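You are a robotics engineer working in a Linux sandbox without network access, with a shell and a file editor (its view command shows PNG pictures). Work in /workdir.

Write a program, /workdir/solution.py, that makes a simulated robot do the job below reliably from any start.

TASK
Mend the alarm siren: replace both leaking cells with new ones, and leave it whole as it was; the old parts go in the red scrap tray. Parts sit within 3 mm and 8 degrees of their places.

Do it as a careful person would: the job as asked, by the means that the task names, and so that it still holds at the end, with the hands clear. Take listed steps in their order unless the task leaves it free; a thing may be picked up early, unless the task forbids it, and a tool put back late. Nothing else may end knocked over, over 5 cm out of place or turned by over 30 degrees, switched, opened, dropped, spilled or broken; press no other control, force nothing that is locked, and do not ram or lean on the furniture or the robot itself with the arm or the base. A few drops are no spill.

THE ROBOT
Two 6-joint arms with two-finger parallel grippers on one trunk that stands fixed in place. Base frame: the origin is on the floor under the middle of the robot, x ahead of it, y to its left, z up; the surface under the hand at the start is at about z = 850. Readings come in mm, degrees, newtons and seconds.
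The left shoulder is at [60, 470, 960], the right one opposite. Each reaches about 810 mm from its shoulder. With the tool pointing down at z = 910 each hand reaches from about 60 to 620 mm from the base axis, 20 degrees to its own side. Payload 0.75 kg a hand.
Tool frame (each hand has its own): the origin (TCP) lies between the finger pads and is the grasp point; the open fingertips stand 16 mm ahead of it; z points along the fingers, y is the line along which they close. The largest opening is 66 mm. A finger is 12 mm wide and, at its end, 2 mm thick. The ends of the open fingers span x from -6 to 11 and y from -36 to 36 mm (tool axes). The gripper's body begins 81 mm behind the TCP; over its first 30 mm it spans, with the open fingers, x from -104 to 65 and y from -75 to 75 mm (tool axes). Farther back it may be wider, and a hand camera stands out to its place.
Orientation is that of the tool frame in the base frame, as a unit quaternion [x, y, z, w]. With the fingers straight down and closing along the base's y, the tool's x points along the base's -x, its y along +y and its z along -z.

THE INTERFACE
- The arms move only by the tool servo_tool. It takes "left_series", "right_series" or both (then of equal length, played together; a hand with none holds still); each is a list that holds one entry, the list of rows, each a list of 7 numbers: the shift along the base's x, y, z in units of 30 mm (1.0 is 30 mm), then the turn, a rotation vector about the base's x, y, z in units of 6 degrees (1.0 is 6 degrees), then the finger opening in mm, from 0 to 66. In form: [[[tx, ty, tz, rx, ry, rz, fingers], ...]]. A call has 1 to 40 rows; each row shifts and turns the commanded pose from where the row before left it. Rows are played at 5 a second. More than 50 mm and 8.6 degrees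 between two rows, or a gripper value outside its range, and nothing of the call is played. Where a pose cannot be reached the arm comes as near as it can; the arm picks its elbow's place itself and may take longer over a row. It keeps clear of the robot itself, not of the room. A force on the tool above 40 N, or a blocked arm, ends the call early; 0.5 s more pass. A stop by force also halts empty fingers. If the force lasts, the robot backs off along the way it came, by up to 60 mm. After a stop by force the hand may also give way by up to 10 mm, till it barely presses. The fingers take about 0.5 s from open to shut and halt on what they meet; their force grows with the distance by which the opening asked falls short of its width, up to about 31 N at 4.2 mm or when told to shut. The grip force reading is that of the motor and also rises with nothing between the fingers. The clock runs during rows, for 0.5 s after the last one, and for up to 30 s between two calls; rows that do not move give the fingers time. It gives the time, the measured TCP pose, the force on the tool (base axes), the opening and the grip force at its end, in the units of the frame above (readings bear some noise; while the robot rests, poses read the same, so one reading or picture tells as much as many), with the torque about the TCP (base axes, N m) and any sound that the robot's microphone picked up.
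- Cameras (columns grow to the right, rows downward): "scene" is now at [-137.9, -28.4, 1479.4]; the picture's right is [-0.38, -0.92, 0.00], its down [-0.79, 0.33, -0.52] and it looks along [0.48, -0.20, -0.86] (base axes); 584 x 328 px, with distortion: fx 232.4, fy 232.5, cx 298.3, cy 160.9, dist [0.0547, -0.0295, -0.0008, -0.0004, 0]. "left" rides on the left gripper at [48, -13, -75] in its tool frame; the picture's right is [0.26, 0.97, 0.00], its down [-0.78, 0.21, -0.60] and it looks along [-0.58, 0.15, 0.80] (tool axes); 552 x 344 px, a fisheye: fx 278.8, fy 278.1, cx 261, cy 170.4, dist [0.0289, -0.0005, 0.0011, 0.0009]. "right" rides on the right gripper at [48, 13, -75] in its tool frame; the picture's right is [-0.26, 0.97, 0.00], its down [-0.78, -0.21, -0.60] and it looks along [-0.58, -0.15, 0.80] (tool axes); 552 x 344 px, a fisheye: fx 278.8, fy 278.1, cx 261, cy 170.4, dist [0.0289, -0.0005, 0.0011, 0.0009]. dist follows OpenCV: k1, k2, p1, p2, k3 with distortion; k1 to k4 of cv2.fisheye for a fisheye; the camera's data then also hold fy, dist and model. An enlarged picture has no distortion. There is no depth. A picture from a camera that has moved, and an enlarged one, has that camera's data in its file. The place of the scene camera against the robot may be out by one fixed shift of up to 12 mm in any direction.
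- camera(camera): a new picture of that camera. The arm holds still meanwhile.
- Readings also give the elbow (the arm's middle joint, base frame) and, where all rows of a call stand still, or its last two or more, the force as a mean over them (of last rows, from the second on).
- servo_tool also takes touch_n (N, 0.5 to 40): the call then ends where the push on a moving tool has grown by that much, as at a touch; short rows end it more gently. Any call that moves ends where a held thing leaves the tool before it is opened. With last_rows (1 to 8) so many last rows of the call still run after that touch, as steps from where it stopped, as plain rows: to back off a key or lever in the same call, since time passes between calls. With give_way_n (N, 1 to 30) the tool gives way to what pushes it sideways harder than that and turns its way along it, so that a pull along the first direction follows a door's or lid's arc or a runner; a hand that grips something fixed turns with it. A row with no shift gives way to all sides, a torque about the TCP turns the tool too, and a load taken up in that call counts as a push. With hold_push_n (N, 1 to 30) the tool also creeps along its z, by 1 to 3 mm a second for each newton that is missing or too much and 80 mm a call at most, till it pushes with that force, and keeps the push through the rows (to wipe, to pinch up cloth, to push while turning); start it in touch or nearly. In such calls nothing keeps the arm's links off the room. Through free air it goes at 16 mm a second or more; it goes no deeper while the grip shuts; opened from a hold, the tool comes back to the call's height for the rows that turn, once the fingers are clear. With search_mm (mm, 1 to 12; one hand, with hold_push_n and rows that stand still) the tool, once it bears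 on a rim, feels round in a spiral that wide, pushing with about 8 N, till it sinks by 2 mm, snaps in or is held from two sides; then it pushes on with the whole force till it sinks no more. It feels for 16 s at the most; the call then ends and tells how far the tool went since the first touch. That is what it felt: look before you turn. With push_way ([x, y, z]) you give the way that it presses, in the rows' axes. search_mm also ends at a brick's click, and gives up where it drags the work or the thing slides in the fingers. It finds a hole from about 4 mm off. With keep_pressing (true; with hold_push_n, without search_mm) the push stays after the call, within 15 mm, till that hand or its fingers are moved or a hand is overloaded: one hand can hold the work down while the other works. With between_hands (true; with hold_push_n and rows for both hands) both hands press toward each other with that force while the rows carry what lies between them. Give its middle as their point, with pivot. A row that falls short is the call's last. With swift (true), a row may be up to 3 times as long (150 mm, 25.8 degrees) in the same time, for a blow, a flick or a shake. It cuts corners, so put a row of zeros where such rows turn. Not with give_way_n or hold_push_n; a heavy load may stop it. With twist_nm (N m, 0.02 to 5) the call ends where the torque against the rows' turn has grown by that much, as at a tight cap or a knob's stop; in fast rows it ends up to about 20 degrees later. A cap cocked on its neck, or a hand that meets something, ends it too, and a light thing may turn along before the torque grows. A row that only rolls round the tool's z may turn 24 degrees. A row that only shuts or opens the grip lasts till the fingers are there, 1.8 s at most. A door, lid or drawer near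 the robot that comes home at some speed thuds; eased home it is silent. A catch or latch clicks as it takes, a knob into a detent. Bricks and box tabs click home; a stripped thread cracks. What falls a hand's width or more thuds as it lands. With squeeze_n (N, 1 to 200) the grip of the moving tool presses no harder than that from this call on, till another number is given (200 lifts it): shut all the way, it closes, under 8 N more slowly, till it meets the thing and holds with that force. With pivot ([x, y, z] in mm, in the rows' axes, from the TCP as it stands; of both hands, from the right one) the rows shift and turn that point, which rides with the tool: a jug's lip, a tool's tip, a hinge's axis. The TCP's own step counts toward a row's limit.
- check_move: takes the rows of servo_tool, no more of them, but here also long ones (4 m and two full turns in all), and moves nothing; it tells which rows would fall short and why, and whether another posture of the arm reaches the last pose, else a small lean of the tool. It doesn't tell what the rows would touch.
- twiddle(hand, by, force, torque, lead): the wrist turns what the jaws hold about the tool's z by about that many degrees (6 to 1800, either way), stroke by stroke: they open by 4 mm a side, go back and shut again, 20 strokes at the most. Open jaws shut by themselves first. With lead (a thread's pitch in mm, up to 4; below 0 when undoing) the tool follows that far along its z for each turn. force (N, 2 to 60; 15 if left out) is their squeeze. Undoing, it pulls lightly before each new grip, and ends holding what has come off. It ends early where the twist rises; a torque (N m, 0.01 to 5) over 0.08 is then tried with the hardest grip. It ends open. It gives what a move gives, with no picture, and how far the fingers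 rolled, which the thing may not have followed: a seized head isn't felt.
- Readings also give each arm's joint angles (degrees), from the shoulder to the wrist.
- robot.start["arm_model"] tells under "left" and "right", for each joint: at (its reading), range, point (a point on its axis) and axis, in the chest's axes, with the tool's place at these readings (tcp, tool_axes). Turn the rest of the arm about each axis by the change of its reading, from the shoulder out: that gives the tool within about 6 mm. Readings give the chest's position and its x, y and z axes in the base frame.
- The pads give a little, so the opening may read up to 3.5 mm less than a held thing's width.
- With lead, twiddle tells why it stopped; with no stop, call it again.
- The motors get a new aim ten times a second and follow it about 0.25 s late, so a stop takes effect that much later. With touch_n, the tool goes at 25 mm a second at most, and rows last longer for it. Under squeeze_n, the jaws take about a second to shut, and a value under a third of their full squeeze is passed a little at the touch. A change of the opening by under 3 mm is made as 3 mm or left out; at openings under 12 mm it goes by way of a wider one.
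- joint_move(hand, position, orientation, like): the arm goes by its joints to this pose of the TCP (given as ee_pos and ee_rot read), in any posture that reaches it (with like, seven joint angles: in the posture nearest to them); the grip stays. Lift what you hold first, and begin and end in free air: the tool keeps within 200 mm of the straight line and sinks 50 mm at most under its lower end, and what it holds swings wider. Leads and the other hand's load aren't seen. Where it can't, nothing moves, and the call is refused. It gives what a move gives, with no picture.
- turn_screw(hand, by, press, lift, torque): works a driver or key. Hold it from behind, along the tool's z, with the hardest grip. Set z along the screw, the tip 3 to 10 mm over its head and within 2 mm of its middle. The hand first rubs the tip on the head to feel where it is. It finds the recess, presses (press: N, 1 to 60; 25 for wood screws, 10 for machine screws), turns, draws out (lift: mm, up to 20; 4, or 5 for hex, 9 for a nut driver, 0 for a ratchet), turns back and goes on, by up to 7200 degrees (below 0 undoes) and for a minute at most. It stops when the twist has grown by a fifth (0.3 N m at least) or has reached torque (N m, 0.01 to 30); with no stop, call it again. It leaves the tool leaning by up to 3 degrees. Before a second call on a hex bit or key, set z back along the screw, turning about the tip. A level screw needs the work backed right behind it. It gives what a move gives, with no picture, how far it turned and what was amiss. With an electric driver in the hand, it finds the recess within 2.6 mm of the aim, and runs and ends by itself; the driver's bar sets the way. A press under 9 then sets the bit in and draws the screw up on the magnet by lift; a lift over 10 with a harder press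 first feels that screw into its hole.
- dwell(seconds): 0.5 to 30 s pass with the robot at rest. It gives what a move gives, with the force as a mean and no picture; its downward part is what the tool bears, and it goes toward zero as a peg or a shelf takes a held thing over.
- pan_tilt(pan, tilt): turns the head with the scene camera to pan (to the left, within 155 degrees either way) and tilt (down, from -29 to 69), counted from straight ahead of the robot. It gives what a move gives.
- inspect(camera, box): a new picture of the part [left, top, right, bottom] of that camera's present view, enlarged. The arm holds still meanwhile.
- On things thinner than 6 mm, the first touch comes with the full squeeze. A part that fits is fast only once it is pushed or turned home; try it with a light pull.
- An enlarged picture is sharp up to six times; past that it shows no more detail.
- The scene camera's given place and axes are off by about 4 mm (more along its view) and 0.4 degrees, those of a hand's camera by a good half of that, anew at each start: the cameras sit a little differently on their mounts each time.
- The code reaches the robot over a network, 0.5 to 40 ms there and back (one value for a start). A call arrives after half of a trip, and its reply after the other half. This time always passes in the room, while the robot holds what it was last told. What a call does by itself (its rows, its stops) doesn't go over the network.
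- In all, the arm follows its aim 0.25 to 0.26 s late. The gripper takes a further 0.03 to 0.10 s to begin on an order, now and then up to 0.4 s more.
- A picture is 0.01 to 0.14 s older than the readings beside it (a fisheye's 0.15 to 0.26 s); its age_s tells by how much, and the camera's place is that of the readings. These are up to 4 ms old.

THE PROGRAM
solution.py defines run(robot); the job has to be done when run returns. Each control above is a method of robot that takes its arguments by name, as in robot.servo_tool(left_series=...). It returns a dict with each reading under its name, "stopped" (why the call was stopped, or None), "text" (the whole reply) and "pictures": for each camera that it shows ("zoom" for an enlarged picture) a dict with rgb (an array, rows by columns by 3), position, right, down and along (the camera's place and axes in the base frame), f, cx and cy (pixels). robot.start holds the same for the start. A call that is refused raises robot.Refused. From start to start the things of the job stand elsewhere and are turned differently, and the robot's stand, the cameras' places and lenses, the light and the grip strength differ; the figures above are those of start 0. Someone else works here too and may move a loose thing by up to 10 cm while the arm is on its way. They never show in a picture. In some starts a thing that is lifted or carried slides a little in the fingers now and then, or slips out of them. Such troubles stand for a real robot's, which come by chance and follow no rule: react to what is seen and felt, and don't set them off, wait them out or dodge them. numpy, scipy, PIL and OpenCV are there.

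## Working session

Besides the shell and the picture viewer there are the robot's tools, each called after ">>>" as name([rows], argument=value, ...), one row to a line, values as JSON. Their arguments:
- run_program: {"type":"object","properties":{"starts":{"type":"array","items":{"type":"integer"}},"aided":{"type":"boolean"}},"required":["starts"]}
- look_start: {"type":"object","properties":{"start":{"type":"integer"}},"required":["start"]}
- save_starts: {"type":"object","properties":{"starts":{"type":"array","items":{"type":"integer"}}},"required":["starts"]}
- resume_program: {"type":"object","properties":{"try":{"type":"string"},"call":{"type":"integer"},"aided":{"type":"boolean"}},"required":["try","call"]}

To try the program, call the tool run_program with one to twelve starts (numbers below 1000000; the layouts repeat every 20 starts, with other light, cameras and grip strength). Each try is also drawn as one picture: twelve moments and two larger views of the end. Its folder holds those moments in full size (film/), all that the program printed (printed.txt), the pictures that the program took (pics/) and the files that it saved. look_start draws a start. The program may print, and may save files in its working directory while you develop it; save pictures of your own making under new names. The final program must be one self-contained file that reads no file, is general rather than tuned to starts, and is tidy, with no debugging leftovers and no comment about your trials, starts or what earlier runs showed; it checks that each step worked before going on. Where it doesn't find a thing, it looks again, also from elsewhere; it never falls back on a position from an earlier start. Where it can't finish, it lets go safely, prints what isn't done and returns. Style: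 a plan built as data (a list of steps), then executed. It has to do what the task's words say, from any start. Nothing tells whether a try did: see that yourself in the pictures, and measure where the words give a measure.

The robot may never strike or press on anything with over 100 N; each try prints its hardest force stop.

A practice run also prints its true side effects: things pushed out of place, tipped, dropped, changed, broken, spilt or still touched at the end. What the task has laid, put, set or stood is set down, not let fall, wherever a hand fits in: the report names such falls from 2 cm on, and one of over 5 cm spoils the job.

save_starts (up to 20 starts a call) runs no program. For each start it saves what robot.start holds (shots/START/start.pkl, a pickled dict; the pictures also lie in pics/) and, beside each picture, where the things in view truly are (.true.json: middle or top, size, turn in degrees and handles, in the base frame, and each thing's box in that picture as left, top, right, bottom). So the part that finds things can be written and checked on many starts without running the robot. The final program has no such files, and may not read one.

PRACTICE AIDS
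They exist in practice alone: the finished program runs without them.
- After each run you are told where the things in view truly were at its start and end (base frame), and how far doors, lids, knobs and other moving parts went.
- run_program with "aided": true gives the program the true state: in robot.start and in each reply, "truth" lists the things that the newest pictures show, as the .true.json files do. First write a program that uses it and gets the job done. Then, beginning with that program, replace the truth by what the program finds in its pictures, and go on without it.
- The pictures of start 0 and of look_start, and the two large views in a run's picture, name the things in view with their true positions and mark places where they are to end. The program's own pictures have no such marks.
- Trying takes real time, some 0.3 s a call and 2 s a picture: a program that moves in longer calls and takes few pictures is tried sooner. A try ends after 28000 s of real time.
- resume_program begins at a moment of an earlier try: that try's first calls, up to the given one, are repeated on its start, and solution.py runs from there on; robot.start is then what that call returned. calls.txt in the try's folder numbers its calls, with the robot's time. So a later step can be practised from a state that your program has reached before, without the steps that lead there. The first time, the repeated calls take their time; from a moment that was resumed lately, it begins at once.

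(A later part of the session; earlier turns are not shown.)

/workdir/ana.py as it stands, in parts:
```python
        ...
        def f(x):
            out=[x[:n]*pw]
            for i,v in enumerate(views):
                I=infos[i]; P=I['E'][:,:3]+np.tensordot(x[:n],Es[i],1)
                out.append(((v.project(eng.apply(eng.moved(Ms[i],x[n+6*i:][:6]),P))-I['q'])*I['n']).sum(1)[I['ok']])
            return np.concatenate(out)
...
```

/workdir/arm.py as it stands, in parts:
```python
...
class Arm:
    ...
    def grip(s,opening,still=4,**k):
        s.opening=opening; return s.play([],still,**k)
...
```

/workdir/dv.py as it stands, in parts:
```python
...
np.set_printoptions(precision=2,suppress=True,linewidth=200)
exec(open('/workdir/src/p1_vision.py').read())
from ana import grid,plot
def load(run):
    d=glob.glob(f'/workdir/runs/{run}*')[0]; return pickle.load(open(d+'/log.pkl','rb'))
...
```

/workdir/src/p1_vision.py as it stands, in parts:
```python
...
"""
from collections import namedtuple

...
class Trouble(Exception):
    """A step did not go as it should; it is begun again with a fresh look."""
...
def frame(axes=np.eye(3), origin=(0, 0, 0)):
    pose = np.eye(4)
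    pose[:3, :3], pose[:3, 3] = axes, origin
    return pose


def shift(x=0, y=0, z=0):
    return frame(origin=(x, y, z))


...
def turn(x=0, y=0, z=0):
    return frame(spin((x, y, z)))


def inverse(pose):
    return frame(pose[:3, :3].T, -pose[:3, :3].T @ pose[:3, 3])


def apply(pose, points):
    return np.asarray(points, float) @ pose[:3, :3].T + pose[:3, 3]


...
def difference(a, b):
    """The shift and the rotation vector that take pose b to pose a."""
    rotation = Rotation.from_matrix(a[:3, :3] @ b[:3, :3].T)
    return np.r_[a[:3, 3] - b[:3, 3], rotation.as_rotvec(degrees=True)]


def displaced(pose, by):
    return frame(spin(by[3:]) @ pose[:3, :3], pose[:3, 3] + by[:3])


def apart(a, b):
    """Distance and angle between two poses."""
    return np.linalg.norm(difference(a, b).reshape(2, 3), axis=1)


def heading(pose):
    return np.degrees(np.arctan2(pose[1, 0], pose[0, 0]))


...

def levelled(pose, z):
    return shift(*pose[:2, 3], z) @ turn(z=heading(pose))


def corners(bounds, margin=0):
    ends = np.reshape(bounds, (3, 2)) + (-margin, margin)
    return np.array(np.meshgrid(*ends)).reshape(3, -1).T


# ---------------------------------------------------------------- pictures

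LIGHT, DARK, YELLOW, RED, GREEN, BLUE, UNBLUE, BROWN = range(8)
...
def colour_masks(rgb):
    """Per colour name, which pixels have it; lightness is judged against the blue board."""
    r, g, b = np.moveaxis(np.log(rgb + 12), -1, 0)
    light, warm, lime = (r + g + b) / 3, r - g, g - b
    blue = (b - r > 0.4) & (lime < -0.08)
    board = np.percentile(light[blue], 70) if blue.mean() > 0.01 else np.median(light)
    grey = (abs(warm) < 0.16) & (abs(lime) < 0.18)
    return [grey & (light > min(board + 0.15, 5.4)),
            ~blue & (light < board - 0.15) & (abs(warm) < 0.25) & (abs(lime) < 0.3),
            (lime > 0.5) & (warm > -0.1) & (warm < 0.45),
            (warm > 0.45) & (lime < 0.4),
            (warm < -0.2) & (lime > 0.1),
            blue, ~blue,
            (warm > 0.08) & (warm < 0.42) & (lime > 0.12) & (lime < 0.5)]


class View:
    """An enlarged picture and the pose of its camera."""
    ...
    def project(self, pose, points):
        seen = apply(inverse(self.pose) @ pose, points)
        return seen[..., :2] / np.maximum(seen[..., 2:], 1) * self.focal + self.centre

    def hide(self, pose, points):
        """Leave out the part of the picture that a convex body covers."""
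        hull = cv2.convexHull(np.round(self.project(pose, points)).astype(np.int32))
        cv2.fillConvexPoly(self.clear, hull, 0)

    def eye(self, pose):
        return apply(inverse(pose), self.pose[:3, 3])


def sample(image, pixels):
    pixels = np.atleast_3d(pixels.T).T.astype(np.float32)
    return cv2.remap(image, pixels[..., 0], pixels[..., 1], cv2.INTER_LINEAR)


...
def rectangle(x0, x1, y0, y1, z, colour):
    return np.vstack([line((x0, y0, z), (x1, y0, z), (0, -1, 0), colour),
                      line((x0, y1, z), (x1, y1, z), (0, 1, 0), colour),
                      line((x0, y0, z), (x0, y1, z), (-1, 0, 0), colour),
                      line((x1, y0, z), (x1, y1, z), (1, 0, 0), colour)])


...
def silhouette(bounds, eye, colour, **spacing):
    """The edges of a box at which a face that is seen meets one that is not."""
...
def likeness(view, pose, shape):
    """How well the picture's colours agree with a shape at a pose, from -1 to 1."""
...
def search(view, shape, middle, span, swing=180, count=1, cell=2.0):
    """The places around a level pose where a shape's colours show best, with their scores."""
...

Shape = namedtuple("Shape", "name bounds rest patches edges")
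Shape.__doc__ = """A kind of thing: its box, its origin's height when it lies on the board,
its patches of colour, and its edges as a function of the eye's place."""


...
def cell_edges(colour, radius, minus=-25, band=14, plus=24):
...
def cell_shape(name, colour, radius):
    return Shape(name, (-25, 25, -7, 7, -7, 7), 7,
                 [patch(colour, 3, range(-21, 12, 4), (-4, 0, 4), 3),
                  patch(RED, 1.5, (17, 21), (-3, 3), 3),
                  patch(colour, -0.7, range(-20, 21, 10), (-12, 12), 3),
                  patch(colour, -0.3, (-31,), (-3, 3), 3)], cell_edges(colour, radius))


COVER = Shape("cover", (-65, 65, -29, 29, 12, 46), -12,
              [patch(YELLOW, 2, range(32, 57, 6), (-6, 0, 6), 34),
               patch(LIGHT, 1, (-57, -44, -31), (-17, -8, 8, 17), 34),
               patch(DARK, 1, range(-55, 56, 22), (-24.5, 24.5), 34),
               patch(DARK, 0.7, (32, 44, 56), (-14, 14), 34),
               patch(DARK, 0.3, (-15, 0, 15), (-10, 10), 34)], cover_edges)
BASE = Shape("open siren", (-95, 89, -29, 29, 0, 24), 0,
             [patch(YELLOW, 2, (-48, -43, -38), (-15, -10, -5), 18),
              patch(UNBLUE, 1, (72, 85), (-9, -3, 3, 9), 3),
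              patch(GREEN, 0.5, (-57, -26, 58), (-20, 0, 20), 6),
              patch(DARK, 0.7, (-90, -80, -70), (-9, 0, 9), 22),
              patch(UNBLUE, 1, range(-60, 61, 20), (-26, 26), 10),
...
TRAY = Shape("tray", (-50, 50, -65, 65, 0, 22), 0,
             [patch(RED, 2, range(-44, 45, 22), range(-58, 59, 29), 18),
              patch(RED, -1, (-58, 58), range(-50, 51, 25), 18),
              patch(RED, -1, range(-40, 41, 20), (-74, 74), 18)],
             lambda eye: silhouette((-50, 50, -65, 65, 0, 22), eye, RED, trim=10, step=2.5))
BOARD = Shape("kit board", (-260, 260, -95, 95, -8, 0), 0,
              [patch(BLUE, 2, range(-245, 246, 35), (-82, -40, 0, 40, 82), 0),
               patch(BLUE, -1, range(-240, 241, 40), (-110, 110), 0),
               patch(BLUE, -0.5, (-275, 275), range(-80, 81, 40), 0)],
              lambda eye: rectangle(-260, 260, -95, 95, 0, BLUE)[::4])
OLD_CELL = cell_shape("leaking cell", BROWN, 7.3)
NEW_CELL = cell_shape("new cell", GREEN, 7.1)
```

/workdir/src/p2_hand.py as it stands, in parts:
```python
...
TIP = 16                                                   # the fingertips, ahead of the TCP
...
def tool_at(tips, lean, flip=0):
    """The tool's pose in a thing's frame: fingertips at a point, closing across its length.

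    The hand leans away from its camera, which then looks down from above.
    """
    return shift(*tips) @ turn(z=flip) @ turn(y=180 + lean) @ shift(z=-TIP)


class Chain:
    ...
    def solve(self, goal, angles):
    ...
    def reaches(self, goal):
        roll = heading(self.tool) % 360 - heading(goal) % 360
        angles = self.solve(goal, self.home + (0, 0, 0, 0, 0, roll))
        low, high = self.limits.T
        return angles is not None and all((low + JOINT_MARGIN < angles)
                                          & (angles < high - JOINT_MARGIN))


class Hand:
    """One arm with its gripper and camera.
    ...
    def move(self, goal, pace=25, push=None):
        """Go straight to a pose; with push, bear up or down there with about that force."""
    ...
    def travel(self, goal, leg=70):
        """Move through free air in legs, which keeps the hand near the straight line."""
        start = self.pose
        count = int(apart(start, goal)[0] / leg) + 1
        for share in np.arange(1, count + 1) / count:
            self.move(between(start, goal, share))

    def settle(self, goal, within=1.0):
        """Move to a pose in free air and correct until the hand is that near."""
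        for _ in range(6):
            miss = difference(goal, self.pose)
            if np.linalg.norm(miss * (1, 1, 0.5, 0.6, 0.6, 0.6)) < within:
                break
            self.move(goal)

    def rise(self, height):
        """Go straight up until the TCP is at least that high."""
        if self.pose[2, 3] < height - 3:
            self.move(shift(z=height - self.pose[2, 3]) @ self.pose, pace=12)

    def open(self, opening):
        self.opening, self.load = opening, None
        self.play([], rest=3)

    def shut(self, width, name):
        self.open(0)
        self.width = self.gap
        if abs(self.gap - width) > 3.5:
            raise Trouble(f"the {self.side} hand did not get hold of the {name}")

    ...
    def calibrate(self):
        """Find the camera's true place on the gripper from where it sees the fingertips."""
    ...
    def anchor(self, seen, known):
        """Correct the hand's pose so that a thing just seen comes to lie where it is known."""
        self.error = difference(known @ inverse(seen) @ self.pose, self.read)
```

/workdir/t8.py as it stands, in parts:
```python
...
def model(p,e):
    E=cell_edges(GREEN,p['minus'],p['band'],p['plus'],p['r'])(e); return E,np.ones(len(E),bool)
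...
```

View /tmp/m.png

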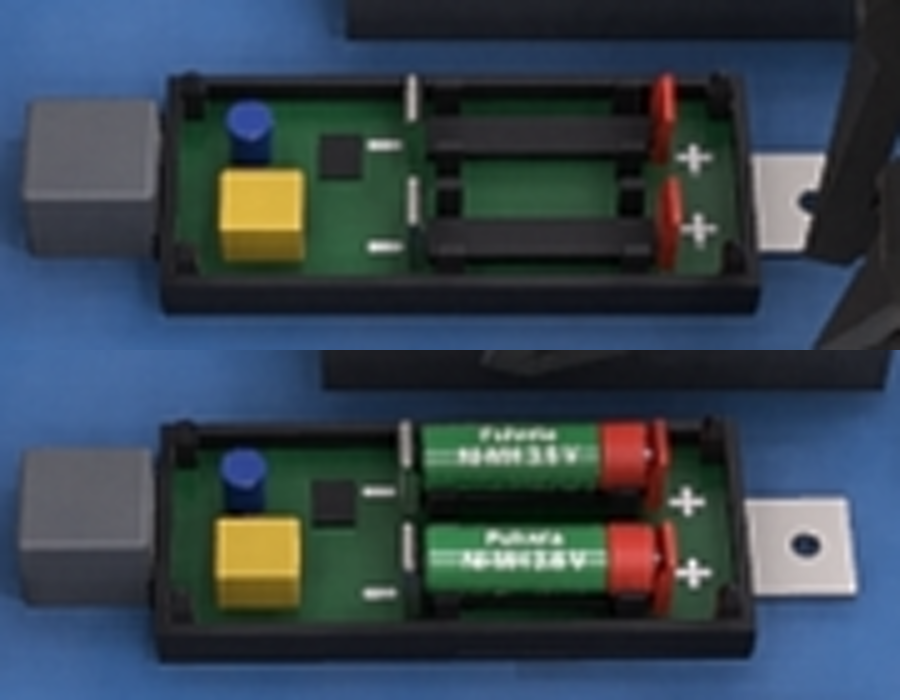

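```bash
cd /workdir && python - <<'E'
p=open('src/p1_vision.py').read()
p=p.replace("(warm < -0.2) & (lime > 0.1),","(warm < -0.12) & (lime > 0.03),")
p=p.replace("lambda eye: rectangle(-260, 260, -95, 95, 0, BLUE)[::4])","lambda eye: silhouette((-260, 260, -95, 95, -8, 0), eye, BLUE, step=6))")
p=p.replace('''Shape = namedtuple("Shape", "name bounds rest patches edges")
Shape.__doc__ = """A kind of thing: its box, its origin's height when it lies on the board,
its patches of colour, and its edges as a function of the eye's place."""
''','''# A kind of thing: its box, its origin's height when it lies on the board, its patches of
# colour, its edges as a function of the eye's place, and how it is taken.
Shape = namedtuple("Shape", "name bounds rest patches edges grip", defaults=[None])
# The fingertips' place, the opening to come with, the gap when held, the room it needs.
Grip = namedtuple("Grip", "tips opening width room")
''')
p=p.replace("cell_edges(colour, radius))","\n                 cell_edges(colour, radius), Grip((0, 0, -3.5), 24, 13, (35, 24)))").replace("3)], \n","3)],\n")
p=p.replace("34)], cover_edges)","34)],\n              cover_edges, Grip((-5, 0, 17), 66, 57, (72, 42)))")
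p+='''

def refine(view, shape, guess, doubt, flat=False):
    """A thing's pose from a guess that is good to about doubt mm, or None if it is not there.

    A flat fit keeps the height and the tilt of the guess.
    """
    spread = doubt * np.array([1, 1, 1, 0.5, 0.5, 0.5])
    if flat:
        spread[2:5] = 0.01
    if shape in (OLD_CELL, NEW_CELL):
        spread[3] = 0.01
    widest = np.clip(1.3 * doubt * view.focal / np.linalg.norm(view.eye(guess)), 5, 26)
    reaches = np.geomspace(widest, 3, 5).round().astype(int)
    pose, agreement = fit(view, guess, shape.edges, spread, reaches)
    return pose if agreement > 0.6 else None


def sight(view, shape, expected, span=0, doubt=5):
    """The pose of a thing that is expected at a place; with span, it is sought that far around."""
    if span:
        score, guess = search(view, shape, levelled(expected), (span, span), 20)[0]
        pose = refine(view, shape, guess, 13) if score > 0.3 else None
    else:
        pose = refine(view, shape, expected, doubt)
    if pose is None:
        raise Trouble(f"the {shape.name} is not where it was")
    return pose
'''
p=p.replace('''def levelled(pose, z):
    return shift(*pose[:2, 3], z) @ turn(z=heading(pose))''','''def levelled(pose):
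    return shift(*pose[:3, 3]) @ turn(z=heading(pose))''')
p=p.replace("if shape in (OLD_CELL, NEW_CELL):","if shape is OLD_CELL or shape is NEW_CELL:")
open('src/p1_vision.py','w').write(p)
E
cat > src/p3_job.py <<'E'


# ---------------------------------------------------------------- the bench

TABLE = 850
SLOTS = {"rear": shift(18, 14, 17), "front": shift(18, -14, 17)}
TRAY_FLOOR = 4


def within(pose, other, bounds, margin=0):
    """Whether a pose's origin lies over a box in another frame."""
    x, y, _ = apply(inverse(other), pose[:3, 3])
    return (bounds[0] - margin < x < bounds[1] + margin
            and bounds[2] - margin < y < bounds[3] + margin)


class Bench:
    """Where the things are, as the cameras show them."""

    def __init__(self, robot):
        self.robot = robot
        self.board = self.box = self.view = None
        self.tray = self.cover = self.siren = None
        self.open, self.old, self.new = False, [], []

    def find_board(self):
        """Turn the head until the blue board is in view, and choose the part to enlarge."""
        for pan in (0, 35, -35, 70, -70):
            self.robot.pan_tilt(pan=pan, tilt=55)
            view = View(self.robot.camera(camera="scene")["pictures"]["scene"])
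            ahead = turn(z=pan) @ shift(380, 0, TABLE + 8) @ turn(z=-90)
            score, board = search(view, BOARD, ahead, (300, 200), 85, cell=5)[0]
            if score > 0.3:
                pixels = view.project(board, corners(BOARD.bounds, 45))
                size = view.rgb.shape[1::-1]
                box = np.clip([pixels.min(0), pixels.max(0)], 0, size)
                self.board, self.box = board, [int(value) for value in box.flat]
                return
        raise Trouble("the kit board is not in sight")

    def look(self):
        self.view = View(self.robot.inspect(camera="scene", box=self.box)["pictures"]["zoom"])
        return self.view

    def survey(self):
        """Forget the loose things and take stock with the head camera."""
        self.tray, self.cover, self.open, self.old, self.new = None, None, False, [], []
        guess = search(self.look(), BOARD, self.board, (50, 50), 10, cell=4)[0][1]
        board, agreement = fit(self.view, guess, BOARD.edges, (10, 10, 10, 0.01, 0.01, 3),
                               (18, 12, 8, 5, 3))
        if agreement < 0.4:
            self.board = None
            raise Trouble("the kit board is not clearly seen")
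        self.board = board
        self.recognise(copy.deepcopy(self.view))

    def find(self, view, shape, height, count=1):
        """The things of a shape that a picture shows at about that height, best first."""
        for score, guess in search(view, shape, self.board @ shift(z=height), (270, 135),
                                   count=count):
            pose = refine(view, shape, guess, 5, flat=True) if score > 0.4 else None
            if pose is not None:
                yield pose

    def recognise(self, view):
        """Add the things in a picture to those already found."""
        if self.tray is None:
            self.tray = next(self.find(view, TRAY, 0), None)
        if self.cover is None:
            self.recognise_siren(view)
        for shape, cells in ((OLD_CELL, self.old), (NEW_CELL, self.new)):
            seated = [self.siren @ slot for slot in SLOTS.values()
                      if self.open and likeness(view, self.siren @ slot, shape) > 0.35]
            for pose in seated + list(self.find(view, shape, 11, count=5)):
                if len(cells) < 2 and all(apart(pose, other)[0] > 12 for other in cells):
                    cells.append(pose)
                    view.hide(pose, corners(shape.bounds))

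    def recognise_siren(self, view):
        parked = next(self.find(view, COVER, COVER.rest), None)
        raised = next(self.find(view, COVER, 0), None)
        if parked is None or raised is None:
            return
        view.hide(parked, corners(COVER.bounds, 3))
        base = next(self.find(view, BASE, 0), None)
        rim = [parked @ shift(x, y) for x in range(-60, 61, 20) for y in (-24, 24)]
        self.open = base is not None and not any(within(p, base, COVER.bounds) for p in rim)
        self.cover = parked if self.open else raised
        if base is not None:
            self.siren = base

    def in_tray(self, cell):
        return within(cell, self.tray, TRAY.bounds, -5)

    def slot_of(self, cell):
        for name, slot in SLOTS.items():
            if self.open and apart(cell, self.siren @ slot)[0] < 6:
                return name
        return None

    def tray_places(self):
        """Poses for a cell on the tray's floor, away from any cell that lies there."""
        others = [cell for cell in self.old if self.in_tray(cell)]
        spots = [self.tray @ shift(0, y, TRAY_FLOOR + OLD_CELL.rest) for y in (25, -25)]
        spot = max(spots, key=lambda p: min([apart(p, cell)[0] for cell in others], default=0))
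        return [spot @ turn(z=angle + flip) for angle in (0, 30, -30) for flip in (0, 180)]

    def free_places(self, shape, near, moving):
        """Bare places on the board with room for a thing and the fingers, best first.

        They lie close to the pose near and are turned as little from it as may be.
        The thing at the pose moving does not count as being in the way.
        """
        grid = np.stack(np.meshgrid(np.arange(-260, 261, 2), np.arange(-94, 95, 2), [0]), -1)
        grid, view = grid[:, :, 0], copy.deepcopy(self.view)
        taken = np.zeros(grid.shape[:2], np.uint8)
        things = [(BASE, self.siren), (COVER, self.cover), (TRAY, self.tray)]
        for thing, pose in things + [(OLD_CELL, cell) for cell in self.old + self.new]:
            view.hide(pose, corners(thing.bounds, 4))
            if pose is not moving:
                local = apply(inverse(pose) @ self.board, grid)[..., :2]
                taken |= ((local > thing.bounds[0:4:2]) & (local < thing.bounds[1:4:2])).all(-1)
        stain = sample(view.clear * ~view.masks[BLUE], view.project(self.board, grid)) > 0.5
        stain &= (abs(grid[..., :2]) < (254, 89)).all(-1)
        taken |= cv2.morphologyEx(stain.astype(np.uint8), cv2.MORPH_OPEN, np.ones((2, 2)))
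        around = np.stack(np.meshgrid(*[np.arange(-84, 85, 2)] * 2, [0]), -1)[:, :, 0]
        inner = (abs(grid[..., :2]) < (220, 75)).all(-1)
        near, places = inverse(self.board) @ near, []
        for swing in range(-150, 181, 30):
            rotation = turn(z=heading(near) + swing)
            room = (abs(apply(inverse(rotation), around)[..., :2]) < shape.grip.room).all(-1)
            spots = grid[inner & (cv2.dilate(taken, room.astype(np.uint8)) == 0)]
            while len(spots):
                x, y, _ = spots[np.linalg.norm(spots - near[:3, 3], axis=1).argmin()]
                place = shift(x, y, shape.rest) @ rotation
                places.append((apart(place, near) @ (1, 2), self.board @ place))
                spots = spots[np.hypot(spots[:, 0] - x, spots[:, 1] - y) > 40]
        return [place for _, place in sorted(places, key=lambda item: item[0])]


# ---------------------------------------------------------------- the job

CARRY = 40          # the underside of a carried thing, above the board
BLOCK = (-76, 0, 7)
BODY = (-104, 65, -75, 75, -111, -81)
RESTS = {"left": tool_at((-260, 0, 240), 20, 180), "right": tool_at((170, 0, 240), 20)}


class Job:
    def __init__(self, robot):
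        self.bench = Bench(robot)
        self.left, self.right = self.hands = Hand(robot, "left"), Hand(robot, "right")
        self.latched, self.fitted, self.rounds = True, set(), 0

    # What is done

    def cameras_are_known(self):
        return all(hand.mount is not None for hand in self.hands)

    def cover_is_off(self):
        return self.bench.open or self.siren_is_closed()

    def cells_are_scrapped(self, count):
        return sum(map(self.bench.in_tray, self.bench.old)) >= count

    def cell_is_fitted(self, slot):
        return slot in self.fitted

    def siren_is_closed(self):
        return self.latched and len(self.fitted) == len(SLOTS)

    # The steps

    def calibrate_cameras(self):
        for hand, across in ((self.left, 100), (self.right, 0)):
            if hand.mount is None:
                aside = shift(across, 30 * (self.rounds % 3 - 1))
                hand.move(self.bench.board @ aside @ RESTS[hand.side])
                hand.calibrate()

    def take_cover_off(self):
        bench = self.bench
        fast = all(apart(bench.cover, bench.siren) < 10)
        places = bench.free_places(COVER, bench.siren, bench.cover)
        hand, hold, place = self.choose(COVER, bench.cover, places, fast)
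        self.pick(hand, COVER, bench.cover, hold, fast)
        self.carry(hand, place)
        self.lay(hand, place)

    def scrap_cell(self, _count):
        """Bring a leaking cell to the tray, or to where the other hand can take it on."""
        bench = self.bench
        cell = min((cell for cell in bench.old if not bench.in_tray(cell)),
                   key=lambda cell: bench.slot_of(cell) is not None)
        middle = shift(0, 0, TABLE) @ turn(z=heading(bench.board))
        places = bench.tray_places() + bench.free_places(OLD_CELL, middle, cell)
        fast = bench.slot_of(cell) is not None
        hand, hold, place = self.choose(OLD_CELL, cell, places, fast)
        self.pick(hand, OLD_CELL, cell, hold, fast)
        self.carry(hand, place)
        if bench.in_tray(place):
            self.align(hand, TRAY, bench.tray, span=30)
        self.lay(hand, place)

    def fit_cell(self, slot):
        """Press a new cell into a slot, or lay it where a hand can take it to do so."""
        bench = self.bench
        seat = bench.siren @ SLOTS[slot]
        cell = min((cell for cell in bench.new if bench.slot_of(cell) not in self.fitted),
                   key=lambda cell: apart(cell, seat)[0])
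        fast = bench.slot_of(cell) is not None
        places = [seat] + bench.free_places(NEW_CELL, seat, cell)
        hand, hold, place = self.choose(NEW_CELL, cell, places, fast)
        self.pick(hand, NEW_CELL, cell, hold, fast)
        if place is not seat:
            self.carry(hand, place)
            self.lay(hand, place)
            return
        self.carry(hand, seat, back=18)
        self.align(hand, BASE, bench.siren, span=30)
        hand.settle(shift(z=20) @ seat @ inverse(hand.load_pose))
        self.align(hand, BASE, bench.siren)
        self.press_home(hand, seat, 16, 20)
        self.fitted.add(slot)

    def put_cover_on(self):
        """Press the cover on. It hides the siren from the hand, which so takes its aim first."""
        bench = self.bench
        places = [bench.siren] + bench.free_places(COVER, bench.siren, bench.cover)
        hand, hold, place = self.choose(COVER, bench.cover, places, False)
        if place is bench.siren:
            hand.opening = COVER.grip.opening
            self.approach(hand, BASE, bench.siren, hold, known=True)
        self.pick(hand, COVER, bench.cover, hold, False)
        if place is not bench.siren:
            self.carry(hand, place)
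            self.lay(hand, place)
            return
        side = np.sign(apply(inverse(bench.siren), hand.pose[:3, 3])[1])
        self.carry(hand, bench.siren @ shift(y=70 * side))
        view = self.gauge(hand)
        if apart(sight(view, BASE, bench.siren, doubt=8), bench.siren)[0] > 5:
            raise Trouble("the siren has moved")
        self.carry(hand, bench.siren)
        self.gauge(hand)
        self.press_home(hand, bench.siren, 16, COVER.grip.opening)
        self.latched = True

    # Handling

    def allows(self, hand, tool):
        """Whether a hand can work at a pose, with its body short of the leaflet beside the board."""
        body = apply(inverse(self.bench.board) @ tool, corners(BODY))
        return (body[:, 0].max() < BOARD.bounds[1] + 22
                and hand.reaches(tool) and hand.reaches(shift(z=70) @ tool))

    def roles(self):
        """The hand on the side of the siren's block, which holds it, and the one that pulls."""
        return self.hands if heading(self.bench.siren) < 0 else self.hands[::-1]

    def choose(self, shape, pose, places, fast):
        """A hand and its hold on a thing that also serve for the first place possible."""
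        options = [(hand, tool_at(shape.grip.tips, lean, flip), lean)
                   for hand in self.hands for lean in (20, 8) for flip in (0, 180)]
        if fast:
            options = [(self.roles()[1], tool_at(shape.grip.tips, 20), 20)]
        options = [(hand, hold, lean) for hand, hold, lean in options
                   if self.allows(hand, pose @ hold)]
        for place in places:
            def stretch(option):
                hand, hold, lean = option
                wrists = [apply(end @ hold, (0, 0, -100)) for end in (pose, place)]
                return -lean, np.linalg.norm(wrists - hand.chain.shoulder, axis=1).max()
            for hand, hold, _ in sorted(options, key=stretch):
                if self.allows(hand, place @ hold):
                    return hand, hold, place
        raise Trouble(f"no hand can bring the {shape.name} to its place")

    def gauge(self, hand):
        """Look; measure how the hand holds its load, and blank that out of the picture."""
        view = hand.look()
        if hand.load:
            hand.load_pose = inverse(hand.pose) @ sight(view, hand.load, hand.held, doubt=8)
            view.hide(hand.held, corners(hand.load.bounds, 1))
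        return view

    def align(self, hand, shape, known, span=0):
        hand.anchor(sight(self.gauge(hand), shape, known, span), known)

    def approach(self, hand, shape, pose, hold, known):
        """Come down over a hold on a thing, looking twice; gives the thing's pose.

        A known thing corrects the hand's pose instead of its own.
        """
        hand.rise(self.bench.board[2, 3] + 80)
        hand.move(shift(z=62) @ pose @ hold @ shift(x=12))
        for span in (45 if known else 26, 0):
            if known:
                self.align(hand, shape, pose, span)
            else:
                pose = sight(hand.look(), shape, pose, span)
                pose = pose if shape is COVER else levelled(pose)
            hand.settle(shift(z=24) @ pose @ hold, 1.5)
        return pose

    def steady(self, hand, shape, pose):
        """Grip the siren's block and bear down on it."""
        hold = self.bench.siren @ tool_at(BLOCK, 30, 180)
        hand.opening = 50
        self.approach(hand, shape, pose, inverse(pose) @ shift(z=10) @ hold, known=True)
        hand.settle(hold, 2)
        hand.shut(28, "siren")
        hand.move(hand.pose, push=-8)

    def pick(self, hand, shape, pose, hold, fast):
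        """Take a thing up; one that is fast in the siren is pulled while the other hand holds."""
        bench, holder = self.bench, self.roles()[0]
        hand.opening = shape.grip.opening
        if fast:
            mark, known = (BASE, bench.siren) if bench.open else (COVER, bench.cover)
            self.steady(holder, mark, known)
            self.approach(hand, mark, known, inverse(known) @ pose @ hold, known=True)
        else:
            pose = self.approach(hand, shape, pose, hold, known=False)
        hand.settle(shift(z=14) @ pose @ hold)
        for height in (9, 4, 0):
            hand.move(shift(z=height) @ pose @ hold)
        hand.shut(shape.grip.width, shape.name)
        load_pose = inverse(hand.pose) @ pose
        if fast:
            self.pull(hand, shape)
        if shape is COVER:
            self.latched = False
        hand.load, hand.load_pose = shape, load_pose
        self.lift(hand)
        if fast:
            self.withdraw(holder)
        self.gauge(hand)

    def pull(self, hand, shape):
        start = hand.pose
        for force in range(4, 33, 2):
            hand.move(shift(z=1) @ start, push=force)
            if hand.pose[2, 3] - start[2, 3] > 3:
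                return
        raise Trouble(f"the {shape.name} does not come loose")

    def raised(self, hand, place):
        """The tool's pose with its load at carrying height over a place."""
        lift = self.bench.board[2, 3] + CARRY - place[2, 3] - hand.load.bounds[4]
        return shift(z=lift) @ place @ inverse(hand.load_pose)

    def lift(self, hand):
        hand.rise(self.raised(hand, hand.held)[2, 3])

    def carry(self, hand, place, back=0):
        """Bring the load over a place, or short of it on the camera's side for a better view."""
        self.lift(hand)
        goal = self.raised(hand, place)
        hand.travel(levelled(goal) @ shift(x=back) @ inverse(levelled(goal)) @ goal)

    def lay(self, hand, place):
        goal = place @ inverse(hand.load_pose)
        hand.settle(shift(z=14) @ goal, 2)
        hand.move(shift(z=-1) @ goal, pace=4, push=-2)
        self.release(hand, hand.load.grip.opening)

    def press_home(self, hand, seat, height, opening):
        """Lower the load onto its seat and press harder and harder until it snaps in."""
        shape, goal = hand.load, seat @ inverse(hand.load_pose)
        hand.settle(shift(z=height) @ goal, 0.7)
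        for share in (0.75, 0.5):
            hand.move(shift(z=height * share) @ goal)
        hand.heard = ""
        hand.move(goal, pace=3, push=0)
        for force in range(3, 31, 3):
            hand.move(goal, push=-force)
            if "snap" in hand.heard:
                break
        miss = apart(hand.held, seat)
        self.release(hand, opening)
        if "snap" not in hand.heard or any(miss > (5, 5)):
            raise Trouble(f"the {shape.name} did not snap in")

    def release(self, hand, opening):
        hand.move(hand.pose, push=0)
        hand.open(opening)
        hand.rise(self.bench.board[2, 3] + 80)

    def withdraw(self, hand):
        """Set down whatever a hand still holds, and take the hand to its rest."""
        bench = self.bench
        if hand.load and hand.gap > hand.width - 3:
            bench.look()
            for place in bench.free_places(hand.load, levelled(hand.held), None):
                if self.allows(hand, place @ inverse(hand.load_pose)):
                    self.carry(hand, place)
                    self.lay(hand, place)
                    break
        hand.load = None
        if hand.opening == 0:
            self.release(hand, min(hand.gap + 11, 66))
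        hand.rise(bench.board[2, 3] + 80)
        rest = bench.board @ RESTS[hand.side]
        if apart(hand.pose, rest)[0] > 25:
            hand.move(rest, pace=35)

    def take_stock(self):
        """Clear the hands away and find all things, with the hands' cameras too if need be."""
        bench = self.bench
        if bench.board is None:
            bench.find_board()
            for hand in self.hands:
                hand.rise(TABLE + 300)
                x, y, _ = (bench.board @ RESTS[hand.side])[:3, 3]
                hand.move(frame(hand.pose[:3, :3], (x, y, TABLE + 300)), pace=35)
        for hand in self.hands[::-1]:
            self.withdraw(hand)
        bench.survey()
        for hand, x, flip in ((self.right, 120, 0), (self.left, -160, 180),
                              (self.right, 0, 0), (self.left, -50, 180)):
            lookout = bench.board @ tool_at((x, 0, 130), 20, flip)
            if self.lacking() and hand.mount is not None and self.allows(hand, lookout):
                hand.opening = 66
                hand.move(lookout)
                bench.recognise(hand.look())
                self.withdraw(hand)
        if self.lacking() and self.cameras_are_known():
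            raise Trouble(f"cannot find the {self.lacking()}")
        if bench.open:
            self.latched = False
            self.fitted &= {bench.slot_of(cell) for cell in bench.new}
        elif self.latched:
            bench.siren = bench.cover

    def lacking(self):
        bench = self.bench
        old, new = (2, 2) if bench.open else (2 * bool(self.fitted), 2 - len(self.fitted))
        for shape, missing in ((TRAY, bench.tray is None), (COVER, bench.cover is None),
                               (OLD_CELL, len(bench.old) < old), (NEW_CELL, len(bench.new) < new)):
            if missing:
                return shape.name
        return None


# ---------------------------------------------------------------- the plan

Step = namedtuple("Step", "name action is_done arguments", defaults=[()])

PLAN = [
    Step("calibrate the hand cameras", Job.calibrate_cameras, Job.cameras_are_known),
    Step("take the cover off", Job.take_cover_off, Job.cover_is_off),
    Step("scrap the first leaking cell", Job.scrap_cell, Job.cells_are_scrapped, (1,)),
    Step("scrap the second leaking cell", Job.scrap_cell, Job.cells_are_scrapped, (2,)),
    Step("fit the rear new cell", Job.fit_cell, Job.cell_is_fitted, ("rear",)),
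    Step("fit the front new cell", Job.fit_cell, Job.cell_is_fitted, ("front",)),
    Step("put the cover on", Job.put_cover_on, Job.siren_is_closed),
]
ROUNDS = 16


def run(robot):
    """Look, then work on the first step that is not done, until all are."""
    job, remaining = Job(robot), PLAN
    for job.rounds in range(1, ROUNDS + 1):
        try:
            job.take_stock()
            remaining = list(itertools.dropwhile(
                lambda step: step.is_done(job, *step.arguments), PLAN))
            if not remaining:
                print("The siren is mended and the leaking cells are in the tray.")
                return
            if job.rounds < ROUNDS:
                print("Step:", remaining[0].name)
                remaining[0].action(job, *remaining[0].arguments)
        except (Trouble, robot.Refused) as trouble:
            print("Trouble:", trouble)
    print("Not done:", "; ".join(step.name for step in remaining))
E
sed -i 's/^from collections import namedtuple/import copy\nimport itertools\nfrom collections import namedtuple/' src/p1_vision.py
cat > src/dev.py <<'E'


# ======================= dev hooks
import pickle,time,builtins,traceback
np.set_printoptions(precision=2,suppress=True,linewidth=200)
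LOG=dict(views=[],moves=[],fits=[],text=[])
NOW=[0]
def pp(p): return None if p is None else np.r_[p[:3,3],Rotation.from_matrix(p[:3,:3]).as_euler('xyz',degrees=True)].round(1).tolist()
def dbg(*a): LOG['text'].append(f"{NOW[0]:6.1f} v{len(LOG['views'])-1:<3} "+' '.join(map(str,a)))
def print(*a): dbg('##',*a); builtins.print(round(NOW[0]),*a)
_vi=View.__init__
def _vinit(s,pic):
    _vi(s,pic); s.n=len(LOG['views']); LOG['views'].append(dict(pic=pic,t=NOW[0]))
View.__init__=_vinit
_look=Hand.look
def _lk(s,*a,**k):
    v=_look(s,*a,**k); LOG['views'][v.n].update(side=s.side,read=s.read,pose=s.pose,cam=v.pose,gap=s.gap,load=s.load and (s.load.name,s.load_pose),mount=s.mount); return v
Hand.look=_lk
_fit=fit
def fit(view,guess,model,spread,reaches):
    p,q=_fit(view,guess,model,spread,reaches); LOG['fits'].append(dict(n=view.n,guess=guess,pose=p,q=q,edges=model(view.eye(p)).astype(np.float32),cam=view.pose,clear=np.packbits(view.clear>.5),spread=spread,reaches=reaches)); return p,q
_sight=sight
def sight(view,shape,expected,*a,**k):
    try: p=_sight(view,shape,expected,*a,**k)
    except Trouble: dbg(' sight FAILED',shape.name,a,round(LOG['fits'][-1]['q'],2)); raise
    LOG['fits'][-1].update(shape=shape.name,expected=expected)
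    dbg(' sight',shape.name,a,round(LOG['fits'][-1]['q'],2),pp(inverse(expected)@p)); return p
_note=Hand.note
def _nt(s,r):
    _note(s,r); s.reply=r; NOW[0]=r['time']
    for row in r['text'].splitlines():
        if 'heard' in row or 'short' in row: dbg('   !',row[:150])
Hand.note=_nt
_mv=Hand.move
def _move(s,goal,*a,**k):
    b=s.angles; sag=s.sag.copy(); aim0=s.aim; p0=s.pose
    try: _mv(s,goal,*a,**k)
    finally:
        LOG['moves'].append(dict(side=s.side,t=s.reply['time'],goal=goal,p0=p0,pose=s.pose,before=b,aim0=aim0,aim=s.aim,angles=s.angles,sag=sag,push=k.get('push'),force=force(s),want=s.chain.solve(displaced(goal,-s.error),s.angles),gap=s.gap))
        B=JOB[0].bench.board
        dbg('    mv',s.side[0],'tips',apply(inverse(B)@goal,(0,0,TIP)).round(1),'miss',(difference(s.pose,goal).reshape(2,3)@B[:3,:3]).ravel().round(1),'push',k.get('push'),'F',force(s).round(1),'gap',s.gap)
Hand.move=_move
def force(h): return np.array(h.reply.get(h.side+'_mean force') or h.reply[h.side+'_wrist_force'])
JOB=[None]
def _after(cls,name,f):
    g=getattr(cls,name)
    def w(s,*a,**k):
        try: return g(s,*a,**k)
        finally: f(s,*a,**k)
    setattr(cls,name,w)
_after(Job,'__init__',lambda s,r:JOB.__setitem__(0,s))
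_after(Hand,'anchor',lambda s,*a:dbg('  error',s.side,s.error))
_after(Hand,'shut',lambda s,*a:dbg('  shut',s.side,s.gap,s.reply[s.side+'_grip_force']))
_after(Hand,'calibrate',lambda s:dbg('  mount',s.side,pp(s.mount),[round(f['q'],2) for f in LOG['fits'][-2:]]))
def _st(b,v):
    r=lambda p:None if p is None else [round(x) for x in (*(inverse(b.board)@p)[:2,3],heading(inverse(b.board)@p))]
    dbg(' bench',pp(b.board)[:3],'open',b.open,'siren',r(b.siren),'cover',r(b.cover),'tray',r(b.tray),'old',[r(c) for c in b.old],'new',[r(c) for c in b.new])
_after(Bench,'recognise',_st)
_run=run
def run(robot):
    try: _run(robot)
    finally:
        pickle.dump(LOG,open('log.pkl','wb')); open('dbg.txt','w').write('\n'.join(LOG['text'])+'\n')
E
cat > mk.sh <<'E'
#!/bin/sh
cd /workdir
if [ "$1" = final ]; then cat src/p1_vision.py src/p2_hand.py src/p3_job.py > solution.py; else cat src/p1_vision.py src/p2_hand.py src/p3_job.py src/dev.py > solution.py; fi
python -c "import ast;ast.parse(open('solution.py').read())" && wc -l solution.py
E
chmod +x mk.sh; ./mk.sh
cat > u3.py <<'E'
from dv import *
exec(open('/workdir/src/p2_hand.py').read()); exec(open('/workdir/src/p3_job.py').read())
L=load('012')
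class Rb:
    def __init__(s,pic,start): s.pic=pic; s.start=start
    def inspect(s,**k): return dict(pictures=dict(zoom=s.pic))
    def pan_tilt(s,**k): pass
    def camera(s,**k): return s.start
for n in range(20):
    st=pickle.load(open(f'shots/{n}/start.pkl','rb')); b=Bench(Rb(None,st)); 
    try: b.find_board(); print(n,pp(b.board),b.box,round(search(View(st['pictures']['scene']),BOARD,b.board,(10,10),5,cell=5)[0][0],2))
    except Trouble as e: print(n,e)
st=pickle.load(open(f'shots/0/start.pkl','rb'))
for n in(5,22,46):
    j=Job(Rb(L['views'][n]['pic'],st)); b=j.bench; b.find_board(); t=time.time(); b.survey()
    r=lambda p:None if p is None else [round(x) for x in (*(inverse(b.board)@p)[:2,3],heading(inverse(b.board)@p))]
    print(' bench',pp(b.board)[:3],'open',b.open,'siren',r(b.siren),'cover',r(b.cover),'tray',r(b.tray),'old',[r(c) for c in b.old],'new',[r(c) for c in b.new],time.time()-t)
    if n==5:
        b.siren=b.cover
        t=time.time(); P=b.free_places(COVER,b.siren,b.cover); print([r(p) for p in P[:8]],len(P),time.time()-t)
        h,hold,pl=j.choose(COVER,b.cover,P,True); print(h.side,pp(hold),r(pl),time.time()-t)
        cell=b.siren@SLOTS['rear']; P=b.tray_places()+b.free_places(OLD_CELL,shift(0,0,TABLE)@turn(z=heading(b.board)),cell); print([r(p) for p in P[:12]],len(P))
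        h,hold,pl=j.choose(OLD_CELL,cell,P,True); print(h.side,pp(hold),r(pl),time.time()-t)
        h,hold,pl=j.choose(OLD_CELL,pl,P,False); print(h.side,pp(hold),r(pl),time.time()-t)
        h,hold,pl=j.choose(NEW_CELL,b.new[0],[cell],False); print(h.side,pp(hold),r(pl),time.time()-t)
    else:
        W=b.board@shift(*{22:(-9,-4.1),46:(-4.4,-3.2)}[n]); print([[round(float(likeness(b.view,W@s,sh)),2) for s in SLOTS.values()] for sh in(OLD_CELL,NEW_CELL)])
E
python u3.py
```

```text
1163 solution.py
0 [335.0, -35.0, 858.0, 0.0, 0.0, -90.0] [135, 81, 350, 223] 0.6
1 [395.0, 10.0, 858.0, 0.0, 0.0, -90.0] [221, 71, 439, 185] 0.61
2 [340.0, -55.0, 858.0, 0.0, 0.0, -90.0] [137, 123, 361, 270] 0.64
3 [345.0, -90.0, 858.0, 0.0, 0.0, -90.0] [238, 161, 474, 274] 0.61
4 [385.0, -85.0, 858.0, 0.0, 0.0, -90.0] [240, 132, 466, 237] 0.6
5 [335.0, -85.0, 858.0, 0.0, 0.0, -90.0] [228, 126, 452, 223] 0.61
6 [345.0, -40.0, 858.0, 0.0, 0.0, -90.0] [246, 146, 503, 298] 0.63
7 [330.0, -30.0, 858.0, 0.0, 0.0, -90.0] [130, 79, 344, 223] 0.61
8 [330.0, -100.0, 858.0, 0.0, 0.0, -90.0] [181, 56, 385, 178] 0.61
9 [445.0, -140.0, 858.0, 0.0, 0.0, -90.0] [167, 90, 375, 216] 0.61
10 [325.0, -40.0, 858.0, 0.0, 0.0, -90.0] [227, 144, 474, 274] 0.61
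11 [335.0, -40.0, 858.0, 0.0, 0.0, -90.0] [188, 102, 396, 202] 0.59
12 [340.0, -105.0, 858.0, 0.0, 0.0, -90.0] [153, 108, 368, 252] 0.62
13 [325.0, 70.0, 858.0, 0.0, 0.0, -90.0] [142, 172, 398, 275] 0.64
14 [350.0, 65.0, 858.0, 0.0, 0.0, -90.0] [260, 44, 493, 211] 0.61
15 [325.0, -35.0, 858.0, 0.0, 0.0, -90.0] [242, 85, 450, 202] 0.6
16 [335.0, -30.0, 858.0, 0.0, 0.0, -90.0] [209, 111, 414, 195] 0.58
17 [335.0, 40.0, 858.0, 0.0, 0.0, -90.0] [269, 50, 509, 225] 0.61
18 [370.0, -90.0, 858.0, 0.0, 0.0, -90.0] [205, 173, 415, 272] 0.57
19 [330.0, -40.0, 858.0, 0.0, 0.0, -90.0] [241, 52, 460, 178] 0.62
 bench [332.1, -33.9, 852.8] open False siren None cover [-10, -7, 0] tray [-196, 10, -180] old [] new [[125, -32, -2], [125, 24, -1]] 0.4293496608734131
[[-10, -8, 0], [-12, 32, 0], [-46, 10, 0], [26, 10, 0], [-44, -30, 0], [-8, -48, 0], [28, -30, 0], [24, 50, 0]] 218 0.06125688552856445
right [0.5, 0.0, 32.0, 180.0, -20.0, 180.0] [-10, -8, 0] 0.06553173065185547
[[-196, -15, -180], [-196, -15, 0], [-196, -15, -150], [-196, -15, 30], [-196, -15, 150], [-196, -15, -30], [-36, -74, 0], [6, -74, 0], [-78, -74, 0], [48, -74, 0], [90, -74, 0], [132, -74, 0]] 212
right [5.5, 0.0, 11.5, 180.0, -20.0, 180.0] [-36, -74, 0] 0.1313161849975586
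left [2.2, 0.0, 12.3, 180.0, -8.0, 180.0] [-196, -15, 0] 0.1661238670349121
right [5.5, 0.0, 11.5, 180.0, -20.0, 180.0] [8, 7, 0] 0.18643784523010254
 bench [332.0, -34.1, 852.9] open False siren None cover None tray [-196, 10, -180] old [[-2, -73, -1], [64, -70, 0]] new [] 0.3637278079986572
[[-0.64, -0.64], [-0.36, 0.26]]
 bench [332.2, -34.1, 852.8] open False siren None cover None tray [-196, 10, -179] old [[-2, -73, 0], [63, -70, 0]] new [[15, 10, -8]] 0.3796510696411133
[[-0.09, -0.09], [0.64, 0.69]]
```

```bash
cd /workdir && sed -i 's/bench.siren = bench.cover$/bench.siren = bench.cover.copy()/' src/p3_job.py && sed -i 's/b.siren=b.cover$/b.siren=b.cover.copy()/' u3.py && cat >> u3.py <<'E'
for hand,flip,P in((j.left,180,[(-36,-74,7),(-196,-15,11),(-196,-15,81),(-260,0,240),(-86,-8,7),(50,-74,7)]),(j.right,0,[(-36,-74,7),(170,0,240),(125,-32,12),(-10,-8,17)])):
  for p in P:
    g=b.board@tool_at(p,20,flip); c=hand.chain; roll=heading(c.tool)%360-heading(g)%360
    print(hand.side,p,c.solve(g,c.home+(0,0,0,0,0,roll)),c.reaches(g))
print(c.limits)
E
python u3.py | tail -28
```

```text
19 [330.0, -40.0, 858.0, 0.0, 0.0, -90.0] [241, 52, 460, 178] 0.62
 bench [332.1, -33.9, 852.8] open False siren None cover [-10, -7, 0] tray [-196, 10, -180] old [] new [[125, -32, -2], [125, 24, -1]] 0.4404881000518799
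[[-10, 64, 0], [-52, 64, 0], [30, 72, 0], [70, 74, 0], [112, 74, 0], [154, 74, 0], [196, 74, 0], [158, 74, -30]] 58 0.03721904754638672
right [0.5, 0.0, 32.0, 180.0, -20.0, 180.0] [-10, 64, 0] 0.041542768478393555
[[-196, -15, -180], [-196, -15, 0], [-196, -15, -150], [-196, -15, 30], [-196, -15, 150], [-196, -15, -30], [-36, -74, 0], [6, -74, 0], [-78, -74, 0], [48, -74, 0], [90, -74, 0], [132, -74, 0]] 212
right [5.5, 0.0, 11.5, 180.0, -20.0, 180.0] [-36, -74, 0] 0.10894894599914551
left [2.2, 0.0, 12.3, 180.0, -8.0, 180.0] [-196, -15, 0] 0.14501523971557617
right [5.5, 0.0, 11.5, 180.0, -20.0, 180.0] [8, 7, 0] 0.1660630702972412
 bench [332.0, -34.1, 852.9] open False siren None cover None tray [-196, 10, -180] old [[-2, -73, -1], [64, -70, 0]] new [] 0.34671473503112793
[[-0.64, -0.64], [-0.36, 0.26]]
 bench [332.2, -34.1, 852.8] open False siren None cover None tray [-196, 10, -179] old [[-2, -73, 0], [63, -70, 0]] new [[15, 10, -8]] 0.3347961902618408
[[-0.09, -0.09], [0.64, 0.69]]
left (-36, -74, 7) [  63.37   24.58   94.39   12.76   43.63 -214.35] False
left (-196, -15, 11) [  42.45    9.26  117.56   22.36   41.49 -242.7 ] False
left (-196, -15, 81) [  42.45    2.48  111.2    18.19   53.84 -236.55] False
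left (-260, 0, 240) [  32.15   -7.19   91.33   16.89   85.01 -237.54] False
left (-86, -8, 7) [  52.56   23.31   96.52   16.98   45.23 -227.68] False
left (50, -74, 7) [  67.59   38.9    69.23    9.26   53.55 -206.53] False
right (-36, -74, 7) [ 63.48  25.09  93.55  12.82  44.04 145.33] True
right (170, 0, 240) [ 35.09  -4.54  88.44  16.41  84.55 124.91] True
right (125, -32, 12) [ 44.49   7.7  119.56  22.16  40.61 118.83] True
right (-10, -8, 17) [ 54.58  26.24  89.45  15.39  48.83 135.71] True
[[-175.  175.]
 [-104.   70.]
 [   2.  178.]
 [-175.  175.]
 [-105.  126.]
 [-175.  175.]]
```

```bash
cd /workdir && sed -i 's/roll = heading(self.tool) % 360 - heading(goal) % 360/roll = (heading(goal) % 360 - heading(self.tool) % 360) * self.axes[-1, 2]/' src/p2_hand.py && sed -i 's/< (220, 75))/< (220, 71))/' src/p3_job.py && python u3.py | sed -n 21,28p | cut -c1-200 && ./mk.sh
```

```text
 bench [332.1, -33.9, 852.8] open False siren None cover [-10, -7, 0] tray [-196, 10, -180] old [] new [[125, -32, -2], [125, 24, -1]] 0.42625927925109863
[[-10, 64, 0], [-52, 64, 0], [166, 70, -30], [180, -70, 30], [202, 50, -30], [216, -12, -30], [216, 4, 30], [216, -50, 30]] 42 0.03494548797607422
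right [0.5, 0.0, 32.0, 180.0, -20.0, 180.0] [-10, 64, 0] 0.03908109664916992
[[-196, -15, -180], [-196, -15, 0], [-196, -15, -150], [-196, -15, 30], [-196, -15, 150], [-196, -15, -30], [-36, -70, 0], [6, -70, 0], [-78, -70, 0], [48, -70, 0], [90, -70, 0], [132, -70, 0]] 180
right [5.5, 0.0, 11.5, 180.0, -20.0, 180.0] [-36, -70, 0] 0.09671711921691895
left [-5.5, 0.0, 11.5, 180.0, -20.0, -0.0] [-196, -15, -180] 0.11373782157897949
right [5.5, 0.0, 11.5, 180.0, -20.0, 180.0] [8, 7, 0] 0.1338191032409668
 bench [332.0, -34.1, 852.9] open False siren None cover None tray [-196, 10, -180] old [[-2, -73, -1], [64, -70, 0]] new [] 0.33458542823791504
1163 solution.py
```

>>> run_program(starts=[0])

```text
start 0: the program ran to its end; ended at 105 s after 77 calls; force stops 0; side effects: none; picture: runs/013_start0/film.png
truly, at the start (base frame, mm): new green cell middle [292.0, -165.0, 870.0], turned -90.0 degrees; new green cell middle [348.0, -165.0, 870.0], turned -90.0 degrees; siren cover middle [317.0, -30.0, 887.0], turned -90.0 degrees; red scrap tray top [337.0, 155.0, 862.0], turned -90.0 degrees; red scrap tray middle [337.0, 155.0, 869.0], turned -90.0 degrees; alarm siren base middle [317.0, -27.0, 870.0], turned -90.0 degrees; narrow blue kit board middle [325.0, -40.0, 858.0], turned -90.0 degrees; preheater dial middle [511.0, 44.0, 874.0], turned to 0.0 degrees (shut 0.0, open 240.0); preheater power key middle [520.0, 0.0, 876.0], slid to -0.0 (shut 0.0, open 2.0); pliers middle [513.0, -109.0, 858.0], turned -70.0 degrees; iron cord middle [576.0, -304.0, 856.0]; siren leaflet middle [359.0, -551.0, 983.0], turned -92.0 degrees; board preheater middle [600.0, 90.0, 875.0], turned -90.0 degrees; flux brush middle [598.0, -402.0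, 854.0], turned 2.0 degrees; lacquer brush middle [598.0, -422.0, 854.0], turned 2.0 degrees; soldering iron middle [701.0, -215.0, 891.0], turned -90.0 degrees
truly, at the end (base frame, mm): new green cell middle [292.0, -165.0, 870.0], turned -90.0 degrees; new green cell middle [348.0, -165.0, 870.0], turned -90.0 degrees; siren cover middle [317.0, -30.0, 887.0], turned -90.0 degrees; red scrap tray top [337.0, 155.0, 862.0], turned -90.0 degrees; red scrap tray middle [337.0, 155.0, 869.0], turned -90.0 degrees; narrow blue kit board middle [325.0, -40.0, 858.0], turned -90.0 degrees; alarm siren base middle [317.0, -27.0, 870.0], turned -90.0 degrees; pliers middle [513.0, -109.0, 858.0], turned -70.0 degrees; preheater dial middle [511.0, 44.0, 874.0], turned to 0.0 degrees (shut 0.0, open 240.0); preheater power key middle [520.0, 0.0, 876.0], slid to -0.0 (shut 0.0, open 2.0); iron cord middle [576.0, -304.0, 856.0]; board preheater middle [600.0, 90.0, 875.0], turned -90.0 degrees; siren leaflet middle [359.0, -551.0, 983.0], turned -92.0 degrees; preheater cord middle [667.0, 231.0, 872.0]; soldering iron middle [701.0, -215.0, 891.0], turned -90.0 degrees; preheater plug middle [690.0, 297.0, 901.0], turned -90.0 degrees
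truly, parts that move: preheater dial turns from 0 (shut) to 240 (open) degrees: 0 at the start, 0 to 0 on the way, 0 at the end; preheater power key slides from 0 (shut) to 2 (open) mm: -0 at the start, -0 to -0 on the way, -0 at the end
16 Step: calibrate the hand cameras
26 Step: take the cover off
29 Trouble: the cover is not where it was
31 Step: take the cover off
35 Trouble: the cover is not where it was
37 Step: take the cover off
40 Trouble: the cover is not where it was
43 Step: take the cover off
46 Trouble: the cover is not where it was
48 Step: take the cover off
52 Trouble: the cover is not where it was
54 Step: take the cover off
58 Trouble: the cover is not where it was
60 Step: take the cover off
63 Trouble: the cover is not where it was
66 Step: take the cover off
69 Trouble: the cover is not where it was
71 Step: take the cover off
75 Trouble: the cover is not where it was
77 Step: take the cover off
80 Trouble: the cover is not where it was
83 Step: take the cover off
86 Trouble: the cover is not where it was
88 Step: take the cover off
92 Trouble: the cover is not where it was
94 Step: take the cover off
97 Trouble: the cover is not where it was
100 Step: take the cover off
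103 Trouble: the cover is not where it was
106 Not done: take the cover off; scrap the first leaking cell; scrap the second leaking cell; fit the rear new cell; fit the front new cell; put the cover on
```

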